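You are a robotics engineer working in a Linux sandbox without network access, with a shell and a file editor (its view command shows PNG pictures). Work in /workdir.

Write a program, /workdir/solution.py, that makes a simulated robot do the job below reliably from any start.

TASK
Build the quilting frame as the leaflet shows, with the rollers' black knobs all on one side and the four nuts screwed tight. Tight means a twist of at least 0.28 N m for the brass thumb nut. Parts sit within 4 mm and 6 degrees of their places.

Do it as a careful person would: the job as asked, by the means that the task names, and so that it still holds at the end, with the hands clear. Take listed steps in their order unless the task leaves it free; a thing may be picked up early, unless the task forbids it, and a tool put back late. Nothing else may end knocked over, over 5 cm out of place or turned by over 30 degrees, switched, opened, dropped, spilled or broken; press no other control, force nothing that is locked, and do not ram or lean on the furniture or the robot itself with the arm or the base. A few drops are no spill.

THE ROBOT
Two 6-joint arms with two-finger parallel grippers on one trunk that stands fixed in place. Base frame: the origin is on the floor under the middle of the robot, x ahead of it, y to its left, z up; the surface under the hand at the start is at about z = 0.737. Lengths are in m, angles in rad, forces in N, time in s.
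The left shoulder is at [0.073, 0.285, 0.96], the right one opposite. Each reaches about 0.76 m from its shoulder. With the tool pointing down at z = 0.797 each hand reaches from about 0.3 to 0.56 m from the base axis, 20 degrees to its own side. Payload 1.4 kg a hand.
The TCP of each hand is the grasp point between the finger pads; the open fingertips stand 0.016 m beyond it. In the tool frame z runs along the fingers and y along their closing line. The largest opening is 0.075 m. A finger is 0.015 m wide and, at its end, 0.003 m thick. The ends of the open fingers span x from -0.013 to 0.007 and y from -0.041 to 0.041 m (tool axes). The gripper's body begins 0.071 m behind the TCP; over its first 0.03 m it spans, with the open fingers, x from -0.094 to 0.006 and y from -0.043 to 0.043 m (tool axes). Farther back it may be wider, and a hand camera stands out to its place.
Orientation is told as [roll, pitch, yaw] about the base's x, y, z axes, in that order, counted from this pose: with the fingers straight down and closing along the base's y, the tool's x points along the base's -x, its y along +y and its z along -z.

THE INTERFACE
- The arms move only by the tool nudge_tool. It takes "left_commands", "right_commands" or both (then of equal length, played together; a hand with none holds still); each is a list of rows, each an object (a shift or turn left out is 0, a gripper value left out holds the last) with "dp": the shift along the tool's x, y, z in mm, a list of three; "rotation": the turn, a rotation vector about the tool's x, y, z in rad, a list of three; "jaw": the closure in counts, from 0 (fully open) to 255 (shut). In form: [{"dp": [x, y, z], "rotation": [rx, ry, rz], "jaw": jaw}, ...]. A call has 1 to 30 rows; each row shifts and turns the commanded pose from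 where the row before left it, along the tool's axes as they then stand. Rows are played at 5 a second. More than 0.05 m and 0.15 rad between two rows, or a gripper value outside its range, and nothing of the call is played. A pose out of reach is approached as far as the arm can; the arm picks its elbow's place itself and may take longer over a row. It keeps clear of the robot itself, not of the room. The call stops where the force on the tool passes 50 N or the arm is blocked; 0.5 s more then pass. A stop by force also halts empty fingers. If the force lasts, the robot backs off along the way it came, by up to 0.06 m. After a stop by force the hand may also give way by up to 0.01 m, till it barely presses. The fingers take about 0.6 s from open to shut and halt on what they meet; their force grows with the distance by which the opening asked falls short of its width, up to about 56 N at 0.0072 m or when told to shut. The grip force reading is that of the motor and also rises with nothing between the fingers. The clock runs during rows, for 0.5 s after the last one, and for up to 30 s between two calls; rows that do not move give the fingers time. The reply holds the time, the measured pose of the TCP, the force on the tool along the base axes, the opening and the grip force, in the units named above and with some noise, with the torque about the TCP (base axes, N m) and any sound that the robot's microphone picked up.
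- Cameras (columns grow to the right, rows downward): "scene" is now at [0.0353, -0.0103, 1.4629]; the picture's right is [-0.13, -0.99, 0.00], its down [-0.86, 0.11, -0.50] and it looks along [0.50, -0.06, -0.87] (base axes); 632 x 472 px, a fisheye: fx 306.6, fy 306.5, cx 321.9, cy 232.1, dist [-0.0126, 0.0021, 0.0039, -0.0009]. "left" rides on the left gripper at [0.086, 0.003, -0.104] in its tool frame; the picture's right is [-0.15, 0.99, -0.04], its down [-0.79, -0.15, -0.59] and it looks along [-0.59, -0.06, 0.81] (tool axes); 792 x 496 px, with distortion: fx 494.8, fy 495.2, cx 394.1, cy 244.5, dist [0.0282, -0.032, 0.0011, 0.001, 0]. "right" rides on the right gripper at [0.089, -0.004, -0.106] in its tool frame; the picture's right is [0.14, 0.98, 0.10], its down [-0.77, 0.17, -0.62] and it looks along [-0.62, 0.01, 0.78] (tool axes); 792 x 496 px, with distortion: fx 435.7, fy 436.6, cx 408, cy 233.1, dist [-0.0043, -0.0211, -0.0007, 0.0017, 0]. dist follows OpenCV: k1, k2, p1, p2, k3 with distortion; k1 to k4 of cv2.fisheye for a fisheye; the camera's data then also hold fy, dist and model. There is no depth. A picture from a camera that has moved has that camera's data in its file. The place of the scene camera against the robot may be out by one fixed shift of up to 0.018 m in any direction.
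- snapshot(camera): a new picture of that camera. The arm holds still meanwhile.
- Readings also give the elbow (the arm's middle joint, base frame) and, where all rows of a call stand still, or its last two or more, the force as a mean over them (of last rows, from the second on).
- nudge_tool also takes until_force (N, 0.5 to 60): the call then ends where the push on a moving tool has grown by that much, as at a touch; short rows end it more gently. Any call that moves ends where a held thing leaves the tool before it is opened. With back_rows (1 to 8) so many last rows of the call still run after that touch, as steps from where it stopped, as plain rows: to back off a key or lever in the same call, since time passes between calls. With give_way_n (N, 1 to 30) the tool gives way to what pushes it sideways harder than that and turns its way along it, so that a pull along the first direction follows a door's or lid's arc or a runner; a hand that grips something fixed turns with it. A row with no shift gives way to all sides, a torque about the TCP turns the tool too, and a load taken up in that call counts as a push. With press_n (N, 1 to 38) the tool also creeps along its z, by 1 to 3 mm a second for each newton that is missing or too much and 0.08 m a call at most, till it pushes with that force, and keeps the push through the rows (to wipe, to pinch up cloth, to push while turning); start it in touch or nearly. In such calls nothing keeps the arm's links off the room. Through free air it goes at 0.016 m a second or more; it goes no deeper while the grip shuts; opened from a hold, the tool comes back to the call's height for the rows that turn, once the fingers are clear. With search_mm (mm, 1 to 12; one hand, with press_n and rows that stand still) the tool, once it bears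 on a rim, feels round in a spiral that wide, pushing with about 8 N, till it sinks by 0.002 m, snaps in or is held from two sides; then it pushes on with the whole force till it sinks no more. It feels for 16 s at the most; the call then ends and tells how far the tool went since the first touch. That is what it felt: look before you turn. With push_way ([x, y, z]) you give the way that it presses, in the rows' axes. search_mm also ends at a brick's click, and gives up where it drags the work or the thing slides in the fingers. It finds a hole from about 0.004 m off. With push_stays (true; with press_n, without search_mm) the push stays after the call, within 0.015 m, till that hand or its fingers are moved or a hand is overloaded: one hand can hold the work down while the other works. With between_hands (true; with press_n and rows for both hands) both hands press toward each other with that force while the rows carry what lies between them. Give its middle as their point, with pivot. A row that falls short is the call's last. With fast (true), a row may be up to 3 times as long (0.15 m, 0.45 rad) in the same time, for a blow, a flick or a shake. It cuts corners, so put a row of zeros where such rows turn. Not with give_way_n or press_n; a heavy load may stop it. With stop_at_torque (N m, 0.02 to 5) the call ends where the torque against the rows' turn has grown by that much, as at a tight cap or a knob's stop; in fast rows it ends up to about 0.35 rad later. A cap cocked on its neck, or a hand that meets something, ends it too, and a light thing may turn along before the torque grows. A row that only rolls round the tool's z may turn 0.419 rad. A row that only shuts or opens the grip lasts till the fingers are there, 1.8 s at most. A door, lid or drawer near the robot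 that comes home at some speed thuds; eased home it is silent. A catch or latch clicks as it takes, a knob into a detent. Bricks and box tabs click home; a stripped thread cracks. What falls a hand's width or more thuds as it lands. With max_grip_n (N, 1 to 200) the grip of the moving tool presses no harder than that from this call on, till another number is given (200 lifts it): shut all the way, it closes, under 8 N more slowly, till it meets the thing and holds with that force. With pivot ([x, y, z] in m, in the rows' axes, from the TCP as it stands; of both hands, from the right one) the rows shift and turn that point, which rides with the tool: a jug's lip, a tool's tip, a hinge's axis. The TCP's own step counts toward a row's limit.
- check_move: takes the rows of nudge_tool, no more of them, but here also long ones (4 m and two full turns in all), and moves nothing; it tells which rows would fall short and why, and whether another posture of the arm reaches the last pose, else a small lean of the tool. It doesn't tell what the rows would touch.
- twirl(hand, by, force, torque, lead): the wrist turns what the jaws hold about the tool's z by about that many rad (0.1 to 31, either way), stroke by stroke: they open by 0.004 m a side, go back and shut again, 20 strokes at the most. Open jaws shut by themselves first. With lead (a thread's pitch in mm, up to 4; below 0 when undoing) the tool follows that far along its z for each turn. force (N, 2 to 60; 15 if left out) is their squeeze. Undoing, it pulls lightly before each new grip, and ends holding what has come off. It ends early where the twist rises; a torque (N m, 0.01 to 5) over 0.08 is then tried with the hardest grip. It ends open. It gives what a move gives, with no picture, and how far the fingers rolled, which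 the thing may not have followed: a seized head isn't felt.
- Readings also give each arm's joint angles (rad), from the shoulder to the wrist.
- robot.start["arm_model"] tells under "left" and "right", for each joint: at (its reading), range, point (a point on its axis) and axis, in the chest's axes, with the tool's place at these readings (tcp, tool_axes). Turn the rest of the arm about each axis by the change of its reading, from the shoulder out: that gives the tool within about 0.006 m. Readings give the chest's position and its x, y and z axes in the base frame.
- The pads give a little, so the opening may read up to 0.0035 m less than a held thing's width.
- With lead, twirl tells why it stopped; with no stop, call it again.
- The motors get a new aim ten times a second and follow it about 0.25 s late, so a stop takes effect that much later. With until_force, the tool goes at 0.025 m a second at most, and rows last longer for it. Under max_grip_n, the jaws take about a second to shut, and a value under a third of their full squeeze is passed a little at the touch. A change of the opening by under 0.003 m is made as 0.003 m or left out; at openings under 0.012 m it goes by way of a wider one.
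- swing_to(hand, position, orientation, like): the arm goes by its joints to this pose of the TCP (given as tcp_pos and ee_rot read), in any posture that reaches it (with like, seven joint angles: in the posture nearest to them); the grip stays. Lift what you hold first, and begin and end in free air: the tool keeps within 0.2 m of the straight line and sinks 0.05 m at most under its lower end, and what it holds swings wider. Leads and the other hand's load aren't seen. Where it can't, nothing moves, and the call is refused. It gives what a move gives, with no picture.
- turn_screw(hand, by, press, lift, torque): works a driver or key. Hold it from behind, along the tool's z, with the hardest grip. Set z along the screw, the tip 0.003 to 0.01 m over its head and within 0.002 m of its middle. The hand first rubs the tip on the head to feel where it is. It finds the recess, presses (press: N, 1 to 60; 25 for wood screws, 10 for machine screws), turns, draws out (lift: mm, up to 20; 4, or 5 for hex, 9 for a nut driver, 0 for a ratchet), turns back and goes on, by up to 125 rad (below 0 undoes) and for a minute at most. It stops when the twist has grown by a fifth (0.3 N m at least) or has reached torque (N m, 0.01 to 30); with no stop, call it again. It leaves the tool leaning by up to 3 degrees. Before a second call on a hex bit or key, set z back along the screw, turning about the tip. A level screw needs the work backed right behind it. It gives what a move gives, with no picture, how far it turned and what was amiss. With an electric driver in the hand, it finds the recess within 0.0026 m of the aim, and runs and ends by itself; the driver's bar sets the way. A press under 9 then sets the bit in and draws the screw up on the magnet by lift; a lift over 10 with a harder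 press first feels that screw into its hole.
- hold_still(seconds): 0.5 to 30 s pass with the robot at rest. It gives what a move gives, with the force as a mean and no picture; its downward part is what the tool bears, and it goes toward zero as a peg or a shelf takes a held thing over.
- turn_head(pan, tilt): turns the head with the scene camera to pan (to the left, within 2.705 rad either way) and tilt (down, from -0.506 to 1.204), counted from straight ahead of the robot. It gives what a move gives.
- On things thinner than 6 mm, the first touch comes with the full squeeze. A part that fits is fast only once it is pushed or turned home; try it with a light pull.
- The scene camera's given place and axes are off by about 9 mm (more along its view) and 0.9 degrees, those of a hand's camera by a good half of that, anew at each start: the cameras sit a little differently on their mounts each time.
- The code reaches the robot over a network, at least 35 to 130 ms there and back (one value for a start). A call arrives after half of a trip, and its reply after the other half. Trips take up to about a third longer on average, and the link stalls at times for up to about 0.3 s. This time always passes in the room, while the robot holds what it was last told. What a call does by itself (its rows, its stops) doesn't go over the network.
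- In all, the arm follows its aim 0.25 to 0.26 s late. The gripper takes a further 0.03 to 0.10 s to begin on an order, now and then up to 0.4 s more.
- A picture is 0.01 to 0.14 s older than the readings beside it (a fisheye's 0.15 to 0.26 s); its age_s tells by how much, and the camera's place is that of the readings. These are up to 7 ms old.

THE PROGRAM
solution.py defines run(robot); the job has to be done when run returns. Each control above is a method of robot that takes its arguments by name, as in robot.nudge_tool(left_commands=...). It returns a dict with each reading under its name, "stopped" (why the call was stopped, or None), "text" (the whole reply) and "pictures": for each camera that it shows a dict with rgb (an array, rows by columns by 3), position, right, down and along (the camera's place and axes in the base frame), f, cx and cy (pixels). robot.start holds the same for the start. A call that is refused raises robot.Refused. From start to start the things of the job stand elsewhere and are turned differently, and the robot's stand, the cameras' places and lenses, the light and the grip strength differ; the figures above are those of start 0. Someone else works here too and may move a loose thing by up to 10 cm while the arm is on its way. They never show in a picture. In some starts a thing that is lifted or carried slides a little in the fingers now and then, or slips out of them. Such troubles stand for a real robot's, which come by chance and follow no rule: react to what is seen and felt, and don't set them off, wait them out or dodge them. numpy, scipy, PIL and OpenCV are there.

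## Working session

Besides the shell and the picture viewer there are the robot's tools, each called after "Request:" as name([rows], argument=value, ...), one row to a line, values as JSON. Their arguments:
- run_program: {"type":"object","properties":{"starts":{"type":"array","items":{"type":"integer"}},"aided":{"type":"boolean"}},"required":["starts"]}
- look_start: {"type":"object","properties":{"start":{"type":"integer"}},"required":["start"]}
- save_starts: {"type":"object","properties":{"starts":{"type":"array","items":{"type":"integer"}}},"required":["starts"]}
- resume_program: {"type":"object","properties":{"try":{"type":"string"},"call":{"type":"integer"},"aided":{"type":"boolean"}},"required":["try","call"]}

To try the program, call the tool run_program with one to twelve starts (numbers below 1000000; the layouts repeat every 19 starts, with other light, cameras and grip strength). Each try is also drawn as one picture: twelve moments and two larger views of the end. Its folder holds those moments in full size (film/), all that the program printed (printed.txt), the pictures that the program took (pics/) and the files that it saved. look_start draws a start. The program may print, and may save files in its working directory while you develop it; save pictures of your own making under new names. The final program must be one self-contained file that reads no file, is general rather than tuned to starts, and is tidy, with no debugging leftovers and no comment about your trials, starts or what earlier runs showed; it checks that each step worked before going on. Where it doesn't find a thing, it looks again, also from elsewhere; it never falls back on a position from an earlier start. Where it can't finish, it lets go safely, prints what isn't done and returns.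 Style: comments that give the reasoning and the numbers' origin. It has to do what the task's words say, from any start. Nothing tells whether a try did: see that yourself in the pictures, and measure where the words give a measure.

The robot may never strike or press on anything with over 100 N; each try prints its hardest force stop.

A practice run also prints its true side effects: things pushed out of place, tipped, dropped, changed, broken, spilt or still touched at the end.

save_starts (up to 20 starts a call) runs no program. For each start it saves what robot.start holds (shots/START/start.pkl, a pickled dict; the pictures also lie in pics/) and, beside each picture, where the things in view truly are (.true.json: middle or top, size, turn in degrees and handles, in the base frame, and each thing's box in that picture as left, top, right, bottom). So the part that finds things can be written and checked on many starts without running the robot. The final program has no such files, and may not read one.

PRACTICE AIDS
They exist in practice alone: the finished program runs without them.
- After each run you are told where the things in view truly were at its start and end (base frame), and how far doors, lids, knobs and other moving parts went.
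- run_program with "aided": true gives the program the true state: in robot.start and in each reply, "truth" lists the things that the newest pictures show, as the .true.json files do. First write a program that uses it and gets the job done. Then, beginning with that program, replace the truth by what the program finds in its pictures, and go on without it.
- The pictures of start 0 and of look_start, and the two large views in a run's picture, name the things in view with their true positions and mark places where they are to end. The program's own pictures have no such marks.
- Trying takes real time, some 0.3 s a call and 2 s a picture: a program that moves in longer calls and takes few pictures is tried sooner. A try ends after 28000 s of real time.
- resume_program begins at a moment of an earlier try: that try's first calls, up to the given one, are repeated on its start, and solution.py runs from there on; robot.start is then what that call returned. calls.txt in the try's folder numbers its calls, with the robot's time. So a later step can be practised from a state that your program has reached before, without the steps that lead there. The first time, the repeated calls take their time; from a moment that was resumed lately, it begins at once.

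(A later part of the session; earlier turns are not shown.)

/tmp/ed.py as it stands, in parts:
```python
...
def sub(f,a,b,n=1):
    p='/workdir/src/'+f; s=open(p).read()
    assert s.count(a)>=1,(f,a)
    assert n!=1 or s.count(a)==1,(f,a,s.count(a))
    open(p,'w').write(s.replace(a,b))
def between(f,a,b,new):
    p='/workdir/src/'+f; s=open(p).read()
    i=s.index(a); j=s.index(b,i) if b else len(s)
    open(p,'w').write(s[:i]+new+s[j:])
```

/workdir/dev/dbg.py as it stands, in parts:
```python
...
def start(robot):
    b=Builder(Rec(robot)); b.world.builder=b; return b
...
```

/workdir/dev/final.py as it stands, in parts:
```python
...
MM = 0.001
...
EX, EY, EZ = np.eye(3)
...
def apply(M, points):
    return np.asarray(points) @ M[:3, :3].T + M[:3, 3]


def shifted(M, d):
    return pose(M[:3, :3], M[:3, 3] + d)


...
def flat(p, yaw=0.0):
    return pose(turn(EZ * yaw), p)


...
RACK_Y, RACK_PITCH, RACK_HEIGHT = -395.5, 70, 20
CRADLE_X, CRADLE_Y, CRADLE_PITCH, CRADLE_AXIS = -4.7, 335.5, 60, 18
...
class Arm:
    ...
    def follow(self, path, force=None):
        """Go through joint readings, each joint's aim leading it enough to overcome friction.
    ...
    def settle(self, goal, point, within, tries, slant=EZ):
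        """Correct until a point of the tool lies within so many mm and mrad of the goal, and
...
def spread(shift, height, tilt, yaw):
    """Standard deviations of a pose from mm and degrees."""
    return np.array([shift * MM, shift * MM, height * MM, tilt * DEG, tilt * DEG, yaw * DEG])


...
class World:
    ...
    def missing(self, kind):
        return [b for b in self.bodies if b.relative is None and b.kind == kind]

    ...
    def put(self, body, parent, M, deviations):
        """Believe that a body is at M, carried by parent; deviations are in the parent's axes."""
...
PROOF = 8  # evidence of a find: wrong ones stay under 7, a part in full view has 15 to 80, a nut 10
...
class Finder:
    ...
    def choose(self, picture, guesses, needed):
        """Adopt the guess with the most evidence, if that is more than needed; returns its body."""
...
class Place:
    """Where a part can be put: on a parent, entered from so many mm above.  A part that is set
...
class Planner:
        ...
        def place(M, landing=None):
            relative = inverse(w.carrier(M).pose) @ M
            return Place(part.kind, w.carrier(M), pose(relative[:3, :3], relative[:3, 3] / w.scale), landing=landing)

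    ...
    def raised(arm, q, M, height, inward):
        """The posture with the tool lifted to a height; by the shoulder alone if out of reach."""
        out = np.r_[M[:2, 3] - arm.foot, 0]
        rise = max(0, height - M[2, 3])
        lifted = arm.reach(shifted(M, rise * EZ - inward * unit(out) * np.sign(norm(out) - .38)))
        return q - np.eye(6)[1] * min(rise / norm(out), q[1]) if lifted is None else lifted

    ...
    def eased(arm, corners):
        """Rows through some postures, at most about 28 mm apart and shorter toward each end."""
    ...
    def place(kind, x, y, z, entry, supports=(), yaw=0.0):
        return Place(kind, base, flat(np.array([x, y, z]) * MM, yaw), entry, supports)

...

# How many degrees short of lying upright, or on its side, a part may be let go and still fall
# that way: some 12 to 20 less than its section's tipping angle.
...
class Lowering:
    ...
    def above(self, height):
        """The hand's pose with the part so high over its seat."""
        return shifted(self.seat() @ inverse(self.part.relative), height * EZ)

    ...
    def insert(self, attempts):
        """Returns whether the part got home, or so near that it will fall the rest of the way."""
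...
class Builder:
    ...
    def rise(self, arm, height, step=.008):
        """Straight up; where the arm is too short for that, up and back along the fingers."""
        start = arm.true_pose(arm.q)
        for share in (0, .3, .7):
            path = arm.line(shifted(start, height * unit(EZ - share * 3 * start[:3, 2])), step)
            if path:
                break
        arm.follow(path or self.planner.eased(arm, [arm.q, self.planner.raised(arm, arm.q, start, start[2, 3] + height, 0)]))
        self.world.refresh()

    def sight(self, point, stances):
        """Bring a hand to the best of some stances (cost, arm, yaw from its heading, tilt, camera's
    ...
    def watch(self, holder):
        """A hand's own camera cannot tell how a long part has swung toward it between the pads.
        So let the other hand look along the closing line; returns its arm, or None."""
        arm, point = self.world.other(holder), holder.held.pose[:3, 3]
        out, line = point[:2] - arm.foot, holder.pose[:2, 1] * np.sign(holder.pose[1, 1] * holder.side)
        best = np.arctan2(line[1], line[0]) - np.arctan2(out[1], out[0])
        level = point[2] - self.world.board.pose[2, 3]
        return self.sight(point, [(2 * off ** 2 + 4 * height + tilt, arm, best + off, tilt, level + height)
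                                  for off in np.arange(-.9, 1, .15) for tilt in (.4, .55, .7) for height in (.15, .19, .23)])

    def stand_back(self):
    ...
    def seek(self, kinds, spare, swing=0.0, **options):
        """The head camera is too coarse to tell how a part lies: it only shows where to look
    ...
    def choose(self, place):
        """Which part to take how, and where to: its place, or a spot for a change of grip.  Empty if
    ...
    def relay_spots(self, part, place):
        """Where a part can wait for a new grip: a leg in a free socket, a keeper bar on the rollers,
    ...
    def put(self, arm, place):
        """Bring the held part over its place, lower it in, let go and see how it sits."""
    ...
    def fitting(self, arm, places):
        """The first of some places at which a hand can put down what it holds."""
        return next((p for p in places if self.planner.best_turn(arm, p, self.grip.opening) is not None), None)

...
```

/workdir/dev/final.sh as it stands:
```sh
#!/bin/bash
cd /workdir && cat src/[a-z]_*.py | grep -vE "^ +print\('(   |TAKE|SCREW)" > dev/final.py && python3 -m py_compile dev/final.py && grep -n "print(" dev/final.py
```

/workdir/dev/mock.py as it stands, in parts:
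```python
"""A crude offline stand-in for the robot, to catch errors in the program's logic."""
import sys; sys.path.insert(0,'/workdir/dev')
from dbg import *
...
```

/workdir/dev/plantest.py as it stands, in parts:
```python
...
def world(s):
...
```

```bash
cd /workdir && grep -nE '^.{121,}$' src/*.py | grep -v "print('" | cut -c1-190; cat src/c_arm.py
```

```text
src/d_world.py:100:        lift, slope = min(((lifts - (points - middle) @ axis * slope).max(), slope) for slope in np.arange(-.6, .61, .02))
src/e_find.py:324:                self.choose(picture, [(w.missing(kind)[0], M @ flat(0 * EZ, yaw), deviations) for yaw in (0, np.pi)], PROOF)
src/f_plan.py:104:            found += [(way, [0, 0, z], LEG_SIDE if z > 0 else TENON, 9, 1.2 - z / 80) for way in (EX, EY) for z in (56, 35, 12, -9)]
src/f_plan.py:105:            found += [(turn(a * EZ) @ EX, [0, 0, LEG_BODY + z], 7.5, 9, 1.5 + z / 40) for a in angles for z in (12, 24, 36)]
src/g_job.py:21:    return ([Place('leg', board, flat(np.array([k * RACK_PITCH, RACK_Y, RACK_HEIGHT]) * MM)) for k in np.arange(-1.5, 2)]
src/g_job.py:66:            self.arm.settle(shifted(self.above(self.rim), aside + self.HOVER * slant), apply(self.part.relative, self.end),
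src/g_job.py:269:        arm.follow(path or self.planner.eased(arm, [arm.q, self.planner.raised(arm, arm.q, start, start[2, 3] + height, 0)]))
src/g_job.py:310:                                  for off in np.arange(-.9, 1, .15) for tilt in (.4, .55, .7) for height in (.15, .19, .23)])
src/g_job.py:342:            self.seek([kind for kind in ('keeper', 'rail', 'nut', 'roller') if w.missing(kind)], 1, swing, tumbled=['roller'])
src/g_job.py:435:            spots += [Place('leg', w.base, p.relative, p.entry) for p in self.places[3::-1] if not p.part and p is not place]
src/g_job.py:607:        self.world.put(part, place.parent, M, spread(.35, .8 if part.kind == 'nut' else .1, .05, 2 * (part.kind == 'leg')))
src/g_job.py:617:                self.put(arm, self.fitting(arm, [place]) or self.fitting(arm, self.relay_spots(arm.held, place)) or place)
# ------------------------------------------------------------------------------------------
# Arms
# ------------------------------------------------------------------------------------------
class Trouble(Exception):
    """A step did not work out; the caller looks again and tries anew."""


class NoWay(Trouble):
    """An arm cannot get to a pose; it has not moved."""


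JOINTS = [0, 1, 3, 4, 5, 6]  # the readings list seven angles, of which the third is fixed
# Measured on these arms, shoulder to wrist.  A joint slides only while its aim leads it, by a
# sum of four terms (rad): a fixed one and one for the way it moves, then the change of both
# per N m by which gravity's torque exceeds the usual.  Each arm learns its own as it goes.
LEADS = 1e-3 * np.array([[0, -3, 0, 0, 0, 0], [7, 26, 18, 23, 18, 17], [0, -.5, 0, -4, 0, 0], [0, 1, 1, 0, 0, 0]])
LEADS_SPREAD = 1e-3 * np.array([[2, 5, 5, 5, 3, 3], [2, 4, 4, 4, 3, 3], [0, 1, 1, 8, 8, 0], [0, 1.5, 1.5, 5, 0, 0]])
USUAL_TORQUE = np.array([0, 9, 5.4, .7, 0, 0])
STIFFNESS = np.array([80, 80, 80, 12, 12, 12])       # of the servos, N m / rad
JITTER = np.array([.45, .45, .45, 2, 2, 2]) * 1e-3   # each new aim of the tool is off by this much
BACKLASH = 2.5e-3
# Prior spread of what separates an arm's readings from the truth: its mount (shift, turn),
# the joints' zero points, their sag per N m of gravity and their backlash, the fingers' place
# on the wrist, a remainder that holds only for the present posture, and the camera's place on
# the hand (shift, turn).
ARM_ERRORS = 1e-3 * np.array([4, 4, 3, 10, 12, 8] + [12, 15, 20, 25, 25, 15] + [0, 2, 4, 10, 10, 5]
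                             + [1.2] * 6 + [1, .5, 1] + [.8, .8, .9, 2.5, 2.5, 2.5] + [4, 4, 6, 6, 6, 6])
REMAINDER, CAMERA = slice(27, 33), slice(33, 39)
USUAL_BACKLASH = np.array([2.7, 1.5, .8, 2, 2.6, 2.2]) * 1e-3


class Link:
    """The robot, with its newest readings."""

    def __init__(self, robot):
        self.robot, self.reading = robot, robot.start
        self.adrift = set()  # the arms whose commanded pose is not known

    def call(self, name, **arguments):
        try:
            reply = getattr(self.robot, name)(**arguments)
        except self.robot.Refused as refusal:
            raise Trouble(f'{name} was refused: {refusal}') from None
        if 'left_tcp_pos' in reply:
            self.reading = reply
        if reply.get('stopped') or 'out of reach' in reply['text']:
            self.adrift = {'left', 'right'}  # a stop of one arm also resets the other's aim
        return reply


class Arm:
    """Kinematics, the errors of the readings, and motion that makes up for joint friction."""

    def __init__(self, link, name, slot):
        self.link, self.name, self.slot = link, name, slot
        self.side = 1 if name == 'left' else -1
        start = link.reading
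        model = start['arm_model'][name]
        chest = pose(np.array(start['chest axes']).T, start['chest position'])
        self.zero = np.array(model['at'])[JOINTS]
        self.limits = np.array(model['range'])[JOINTS]
        self.points = apply(chest, model['point'])[JOINTS]
        self.axes = np.array([unit(chest[:3, :3] @ model['axis'][j]) for j in JOINTS])
        home = chest @ pose(np.array(model['tool_axes']).T, model['tcp'])
        self.home = pose(Rotation.from_matrix(home[:3, :3]).as_matrix(), home[:3, 3])
        self.measure_links()
        self.camera = inverse(self.home) @ Picture(start['pictures'][name]).read
        self.errors = np.zeros(len(ARM_ERRORS))
        self.q = self.zero.copy()       # joint angles as read
        self.aim = self.home.copy()     # the commanded pose, which the rows move
        self.aim_q = self.zero.copy()
        self.play = np.zeros(6)         # the side of its backlash at which each joint rests
        self.leads, self.leads_P = LEADS.ravel(), np.diag(LEADS_SPREAD.ravel() ** 2)
        self.pose = self.home.copy()    # the fingers' true pose; kept by World.refresh
        self.fingers = Body('fingers', solids=finger_shapes(self.opening))
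        self.fingers.parent, self.fingers.relative = self, np.eye(4)
        self.held, self.calibrated = None, False

    # --- kinematics
    def chain(self, q):
        """Tool pose, and each joint's point and axis."""
        R, p, points, axes = np.eye(3), np.zeros(3), [], []
        for point, axis, angle in zip(self.points, self.axes, q - self.zero):
            points.append(R @ point + p)
            axes.append(R @ axis)
            R = R @ turn(axis * angle)
            p = points[-1] - R @ point
        return pose(R, p) @ self.home, np.array(points), np.array(axes)

    def jacobian(self, q, point=(0, 0, 0)):
        """Twist of a point of the tool for each joint."""
        tool, points, axes = self.chain(q)
        return np.vstack([np.cross(axes, apply(tool, point) - points).T, axes.T])

    def measure_links(self):
        """Link lengths, from the posture with the upper arm upright and the tool hanging."""
        tool, P, A = self.chain(np.array([0, 0, 1, 1, 1, 0]) * np.pi / 2)
        self.wrist = apply(inverse(tool), [P[5, 0], P[5, 1], P[4, 2]])
        self.foot, self.shoulder = P[0, :2], (P[1, 0] - P[0, 0], P[1, 2])
        self.lengths = (P[2, 2] - P[1, 2], norm(P[3] - P[2]), P[3, 2] - P[4, 2])
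        self.crook = np.arctan2(P[3, 2] - P[2, 2], P[3, 0] - P[2, 0])
        self.signs = np.sign([A[0, 2], A[4, 0], A[5, 2]])

    def solve(self, M):
        """Joint angles that read as the pose M, in closed form: joints 2 to 4 are parallel and
        the wrist's centre lies in their plane.  None if the arm is too short."""
        upper, fore, drop = self.lengths
        centre = apply(M, self.wrist)
        out = centre[:2] - self.foot
        heading = np.arctan2(out[1], out[0])
        Q = turn(-EZ * heading) @ M[:3, :3] @ DOWN
        pitch, lean = np.arctan2(Q[0, 2], Q[2, 2]), np.arcsin(np.clip(-Q[1, 2], -1, 1))
        x = np.hypot(*out) + drop * np.sin(pitch) - self.shoulder[0]
        z = centre[2] + drop * np.cos(pitch) - self.shoulder[1]
        cosine = (x * x + z * z - upper ** 2 - fore ** 2) / (2 * upper * fore)
        if abs(cosine) >= 1:
            return None
        bend = np.arccos(cosine)
        q2 = np.arctan2(x, z) - np.arctan2(fore * np.sin(bend), upper + fore * cosine)
        q3 = bend + self.crook
        return np.array([heading * self.signs[0], q2, q3, pitch - q2 - q3 + np.pi,
                         np.pi / 2 + lean * self.signs[1], np.arctan2(Q[1, 0], Q[1, 1]) * self.signs[2]])

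    def room(self, q):
        """Least angle left to a joint's end or to an elbow too straight to steer."""
        if q is None:
            return -1.0
        return min((q - self.limits[:, 0]).min(), (self.limits[:, 1] - q).min(),
                   (q[2] - self.crook - .2) / 2)

    def joint_errors(self, q):
        """For each joint the factors of its three errors: 1, gravity's torque, backlash side."""
        tool, P, A = self.chain(q)
        middles = np.array([(P[1] + P[2]) / 2, (P[2] + P[3]) / 2, (P[3] + P[4]) / 2, P[5],
                            apply(tool, [-.03, 0, -.11])])
        weights = np.array([12, 9, 4.5, 4, 7])  # N, rough: the filter scales them
        torque = np.zeros(6)
        for j in range(1, 6):
            moment = weights[j - 1:] @ (middles[j - 1:] - P[j])
            torque[j] = moment[0] * A[j, 1] - moment[1] * A[j, 0]
        return np.array([np.ones(6), torque, -self.play])

    def true_pose(self, q):
        e = self.errors
        q = q + (self.joint_errors(q) * e[6:24].reshape(3, 6)).sum(0) - USUAL_BACKLASH * self.play
        M = turned(self.chain(q)[0], e[3:6], self.points[0])
        return nudged(shifted(M, e[:3] + M[:3, :3] @ e[24:27]), e[REMAINDER])

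    def error_jacobian(self):
        """Twist of the fingers for each of the arm's errors (the camera's own move nothing)."""
        J = self.jacobian(self.q)
        return np.hstack([lever(self.pose[:3, 3] - self.points[0]),
                          *(J * factor for factor in self.joint_errors(self.q)),
                          lever(np.zeros(3), self.pose[:3, :3])[:, :3], np.eye(6), np.zeros((6, 6))])

    def reach(self, M, margin=.04):
        """Joint readings at which the fingers truly stand at M, or None."""
        asked = M
        for _ in range(2):
            q = self.solve(asked)
            if q is None:
                return None
            asked = nudged(asked, difference(M, self.true_pose(q)))
        q = self.solve(asked)
        return q if self.room(q) > margin else None

    # --- readings
    def value(self, name):
        return np.array(self.link.reading[f'{self.name}_{name}'])

    @property
    def opening(self):
        return float(self.value('grip_width'))

    def read(self, camera=None):
        """Joint angles from all readings together: the listed angles and the tool's turn come
        in steps of 0.1 degrees, a picture's axes and the positions much finer."""
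        listed = self.value('joint angles')[JOINTS]
        if camera is None:
            R = Rotation.from_euler('xyz', self.value('ee_rot')).as_matrix() @ DOWN
            tool, fine = pose(R, self.value('tcp_pos')), 1
        else:
            tool, fine = camera @ inverse(self.camera), 4
        weights = np.array([8, 8, 8, fine, fine, fine])
        J = self.jacobian(listed) * weights[:, None]
        miss = difference(tool, self.chain(listed)[0]) * weights
        q = listed + np.linalg.solve(J.T @ J + np.eye(6), J.T @ miss)
        self.play = np.clip(self.play + (q - self.q) / BACKLASH, -1, 1)
        self.q = q

    # --- motion
    def nudge(self, rows, **options):
        reply = self.link.call('nudge_tool', **{self.name + '_commands': rows}, **options)
        self.read()
        return reply

    def anchor(self):
        """Set the commanded pose to where the tool stands."""
        self.aim, self.aim_q = self.chain(self.q)[0], self.q.copy()
        self.link.adrift.discard(self.name)
        angles = Rotation.from_matrix(self.aim[:3, :3] @ DOWN).as_euler('xyz')
        self.link.call('swing_to', hand=self.name, position=self.aim[:3, 3].tolist(),
                       orientation=angles.tolist(), like=self.value('joint angles').tolist())
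        self.read()

    def rows_to(self, aim_q):
        """Rows that bring the commanded pose to these joint angles, within a row's limits."""
        aim_q = np.clip(aim_q, self.limits[:, 0] + .01, self.limits[:, 1] - .01)
        step = difference(self.chain(aim_q)[0], self.aim)
        count = int(max(norm(step[:3]) / .04, norm(step[3:]) / .14)) + 1
        rows = []
        for q in np.linspace(self.aim_q, aim_q, count + 1)[1:]:
            M = self.chain(q)[0]
            D = inverse(self.aim) @ M
            rows.append({'dp': (D[:3, 3] / MM).tolist(), 'rotation': turn_of(D).tolist()})
            self.aim = M
        self.aim_q = aim_q
        return rows

    def command(self, aims, **options):
        """Play joint aims, then a row at rest for the wrist to finish creeping."""
        rows = [row for q in aims for row in self.rows_to(q)] + [{'dp': [0, 0, 0]}]
        for i in range(0, len(rows), 30):
            try:
                reply = self.nudge(rows[i:i + 30], **options)
            except Trouble:
                self.link.adrift.add(self.name)
                raise
            if self.name in self.link.adrift:
                raise Trouble(f'the {self.name} arm stopped: {reply["stopped"] or "out of reach"}')

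    def lead_terms(self, q, way):
        """The matrix that turns self.leads into each joint's lead."""
        load = self.joint_errors(q)[1] - USUAL_TORQUE
        return np.hstack([np.diag(factor) for factor in (np.ones(6), way, load, way * load)])

    def jitter(self):
        """The joints' share of the aim's jitter; ten times the usual with a nearly straight elbow."""
        return np.linalg.inv(self.jacobian(self.q)) * JITTER

    def follow(self, path, force=None):
        """Go through joint readings, each joint's aim leading it enough to overcome friction.
        force: given when the tool is in touch, what it is to exert (base axes)."""
        if self.name in self.link.adrift:
            self.anchor()
        start, way, aims = self.q.copy(), np.zeros(6), []
        turning_point = start.copy()
        for q in path:
            moves = abs(q - turning_point) > 1e-3
            way = np.where(moves, np.sign(q - turning_point), way)
            turning_point = np.where(moves, q, turning_point)
            push = 0 if force is None else self.jacobian(q)[:3].T @ force / STIFFNESS
            aims.append(q + self.lead_terms(q, way) @ self.leads + push)
        self.command(aims)
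        lately = way * (path[-1] - (path[-4] if len(path) > 3 else start))
        self.play = np.where(lately > .012, way, self.play)
        self.leads_P[:6, :6] += np.diag(LEADS_SPREAD[0] ** 2) * np.clip(abs(self.q - start).max() / 2, .01, .25)
        if force is None:
            self.learn(way, lately > (len(path) > 1) * 3 * norm(self.jitter(), axis=1))

    def learn(self, way, slid):
        """A joint that slid right to its stop shows the lead that it needs."""
        H, jitter = self.lead_terms(self.q, way)[slid], self.jitter()[slid]
        surprise = (self.aim_q - self.q)[slid] - H @ self.leads
        S = H @ self.leads_P @ H.T + jitter @ jitter.T + np.eye(len(H)) * 1.5e-3 ** 2
        if slid.any():
            outlier = max(1, surprise @ np.linalg.solve(S, surprise) / (4 * len(H)))
            gain = self.leads_P @ H.T @ np.linalg.inv(S * outlier)
            self.leads, self.leads_P = self.leads + gain @ surprise, self.leads_P - gain @ H @ self.leads_P

    def line(self, goal, step=.012, start=None):
        """Joint readings along the straight way to a true pose; None where out of reach."""
        start = self.true_pose(self.q) if start is None else start
        twist = difference(goal, start)
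        count = int(max(norm(twist[:3]), .2 * norm(twist[3:])) / step) + 1
        path = [self.reach(nudged(start, twist * (i + 1) / count), .015) for i in range(count)]
        return None if any(q is None for q in path) else path

    def move(self, goal, step=.012, force=None):
        path = self.line(goal, step)
        if path is None:
            raise Trouble(f'the {self.name} arm does not reach {goal[:3, 3].round(3)}')
        self.follow(path, force)

    def settle(self, goal, point, within, tries, slant=EZ):
        """Correct until a point of the tool lies within so many mm and mrad of the goal, and
        return the miss.  Every joint that moves errs a little, so only those worth it are moved.
        slant: the direction, with z = 1, along which a miss counts as one of height."""
        allowed, offset = np.array(within) * 1e-3, pose(p=point)
        measure = (np.eye(6) - np.outer(np.r_[slant - EZ, 0, 0, 0], np.eye(6)[2])) / allowed[:, None]
        draws = np.random.default_rng(0).normal(size=(2, 100, 6))
        for attempt in range(tries + 1):
            miss = measure @ difference(goal @ offset, self.true_pose(self.q) @ offset)
            if abs(miss).max() < 1 + attempt / tries / 2 or attempt == tries:
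                break
            J, jitter = measure @ self.jacobian(self.q, point), self.jitter()
            errors, band = draws[0] @ jitter.T + draws[1] * LEADS_SPREAD[0] / 3, self.leads[6:12]
            options = []
            for chosen in list(itertools.product((0, 1), repeat=6))[1:]:
                A = J * chosen
                step = np.linalg.solve(A.T @ A + np.eye(6) / .06 ** 2, A.T @ miss)
                slack = USUAL_BACKLASH * (np.sign(step) - self.play) * chosen
                lead = step + slack + np.sign(step) * band + errors
                moved = lead - lead.clip(-band - abs(slack), band + abs(slack))
                options.append((((miss - moved @ J.T) ** 2).mean(), [self.q + step + slack]))
            # Near full stretch the jitter does no harm to joints that all slide along with it:
            # fold the arm by a millimetre or two, and come out again.
            fold = 3 * jitter @ unit(jitter[2]) * [0, 1, 1, 1, 0, 0]
            end = self.q + step + USUAL_BACKLASH * (np.sign(np.where(fold, -fold, step)) - self.play)
            options.append((1.5 * ((errors @ J.T) ** 2).mean(), [end + fold, end]))
            self.follow(min(options, key=by_cost)[1])
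        return miss * allowed

    def jaws(self, opening, force=200):
        counts = int(np.clip(round(255 * (1 - opening / .075)), 0, 255))
        self.nudge([{'jaw': counts}], max_grip_n=force)
```

```bash
cd /workdir && cat > /tmp/e5.py <<'EOF'
import sys; sys.path.insert(0,'/workdir/dev')
from ed import *
sub('d_world.py',"""        lift, slope = min(((lifts - (points - middle) @ axis * slope).max(), slope) for slope in np.arange(-.6, .61, .02))
""","""        along = (points - middle) @ axis
        lift, slope = min(((lifts - along * slope).max(), slope) for slope in np.arange(-.6, .61, .02))
""")
sub('e_find.py',"""                self.choose(picture, [(w.missing(kind)[0], M @ flat(0 * EZ, yaw), deviations) for yaw in (0, np.pi)], PROOF)
""","""                guesses = [(w.missing(kind)[0], M @ flat(0 * EZ, yaw), deviations) for yaw in (0, np.pi)]
                self.choose(picture, guesses, PROOF)
""")
f='f_plan.py'
sub(f,"9, 1.2 - z / 80) for way in","9, 1.2 - z / 80)\n                      for way in")
sub(f,"9, 1.5 + z / 40) for a in","9, 1.5 + z / 40)\n                      for a in")
f='g_job.py'
between(f,"    return ([Place('leg', board, flat(","# How many degrees short","""    rack = [[k * RACK_PITCH, RACK_Y, RACK_HEIGHT] for k in np.arange(-1.5, 2)]
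    cradle = [[CRADLE_X, CRADLE_Y + k * CRADLE_PITCH, CRADLE_AXIS] for k in (-1, 0, 1)]
    return [Place(kind, board, flat(np.array(point) * MM))
            for kind, points in (('leg', rack), ('roller', cradle)) for point in points]


""")
sub(f,"""            self.arm.settle(shifted(self.above(self.rim), aside + self.HOVER * slant), apply(self.part.relative, self.end),
                            (.5, .5, 1.3, 20, 20, yaw), 5, slant)
""","""            goal = shifted(self.above(self.rim), aside + self.HOVER * slant)
            self.arm.settle(goal, apply(self.part.relative, self.end), (.5, .5, 1.3, 20, 20, yaw), 5, slant)
""")
sub(f,"""            if path:
                break
        arm.follow(path or self.planner.eased(arm, [arm.q, self.planner.raised(arm, arm.q, start, start[2, 3] + height, 0)]))
""","""            if path:
                break
        else:
            path = self.planner.eased(arm, [arm.q, self.planner.raised(arm, arm.q, start, start[2, 3] + height, 0)])
        arm.follow(path)
""")
sub(f,"""        return self.sight(point, [(2 * off ** 2 + 4 * height + tilt, arm, best + off, tilt, level + height)
                                  for off in np.arange(-.9, 1, .15) for tilt in (.4, .55, .7) for height in (.15, .19, .23)])
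""","""        stances = itertools.product(np.arange(-.9, 1, .15), (.4, .55, .7), (.15, .19, .23))
        return self.sight(point, [(2 * off ** 2 + 4 * height + tilt, arm, best + off, tilt, level + height)
                                  for off, tilt, height in stances])
""")
sub(f,"""            self.seek([kind for kind in ('keeper', 'rail', 'nut', 'roller') if w.missing(kind)], 1, swing, tumbled=['roller'])
""","""            kinds = [kind for kind in ('keeper', 'rail', 'nut', 'roller') if w.missing(kind)]
            self.seek(kinds, 1, swing, tumbled=['roller'])
""")
sub(f,"""            spots += [Place('leg', w.base, p.relative, p.entry) for p in self.places[3::-1] if not p.part and p is not place]
""","""            spots += [Place('leg', w.base, socket.relative, socket.entry)
                      for socket in self.places[3::-1] if not socket.part and socket is not place]
""")
sub(f,"""        self.world.put(part, place.parent, M, spread(.35, .8 if part.kind == 'nut' else .1, .05, 2 * (part.kind == 'leg')))
""","""        deviations = spread(.35, .8 if part.kind == 'nut' else .1, .05, 2 * (part.kind == 'leg'))
        self.world.put(part, place.parent, M, deviations)
""")
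sub(f,"""                self.put(arm, self.fitting(arm, [place]) or self.fitting(arm, self.relay_spots(arm.held, place)) or place)
""","""                target = self.fitting(arm, [place]) or self.fitting(arm, self.relay_spots(arm.held, place))
                self.put(arm, target or place)
""")
EOF
python3 /tmp/e5.py; dev/build.sh; dev/final.sh >/dev/null; awk 'length>120' dev/final.py | wc -l; (timeout 500 python3 dev/mock.py 2 > /tmp/m3.txt 2>&1 & timeout 500 python3 dev/mock.py 9 > /tmp/m7.txt 2>&1; wait); tail -n 4 /tmp/m3.txt /tmp/m7.txt | cut -c1-200; cp dev/final.py solution.py; cp dev/final.py dev/final_v1.py
```

```text
0
==> /tmp/m3.txt <==
The frame is built and its four nuts are tight.
real 248 s, cpu 243 s
robot time 2069.6000000001595

==> /tmp/m7.txt <==
The frame is built and its four nuts are tight.
real 255 s, cpu 250 s
robot time 2215.000000000079
```

Request:
run_program(starts=[300,301,302,303,304,305,306,307,308,309,310,311])

```text
start 300: the simulator could not run this start; take another

start 301: the simulator could not run this start; take another

start 302: the simulator could not run this start; take another

start 303: the simulator could not run this start; take another

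start 304: the simulator could not run this start; take another

start 305: the simulator could not run this start; take another

start 306: the simulator could not run this start; take another

start 307: the simulator could not run this start; take another

start 308: the simulator could not run this start; take another

start 309: the simulator could not run this start; take another

start 310: the simulator could not run this start; take another

start 311: the simulator could not run this start; take another
```

```bash
cd /workdir; ls -dt runs/* | head -4; ls runs/036* 2>/dev/null | head; free -m; df -h /workdir /tmp | tail -2; ps -eo pid,etime,rss,cmd --sort=-rss | head -6 | cut -c1-160
```

```text
runs/035_start239
runs/035_start242
runs/035_start234
runs/035_start229
               total        used        free      shared  buff/cache   available
Mem:            3983         414        2621          13        1244        3569
Swap:              0           0           0
/dev/vda        252G   24G   59G  29% /
/dev/vda        252G   24G   59G  29% /
  PID     ELAPSED   RSS CMD
    1    14:10:37 14588 /process_api --firecracker-init --addr 0.0.0.0:2024 --max-ws-buffer-size 32768 --block-local-connections --log-vsock-port 5002 --control
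 1043    14:09:48  5060 bash /dev/fd/3
10987       00:00  3960 ps -eo pid,etime,rss,cmd --sort=-rss
10989       00:00  3412 cut -c1-160
```

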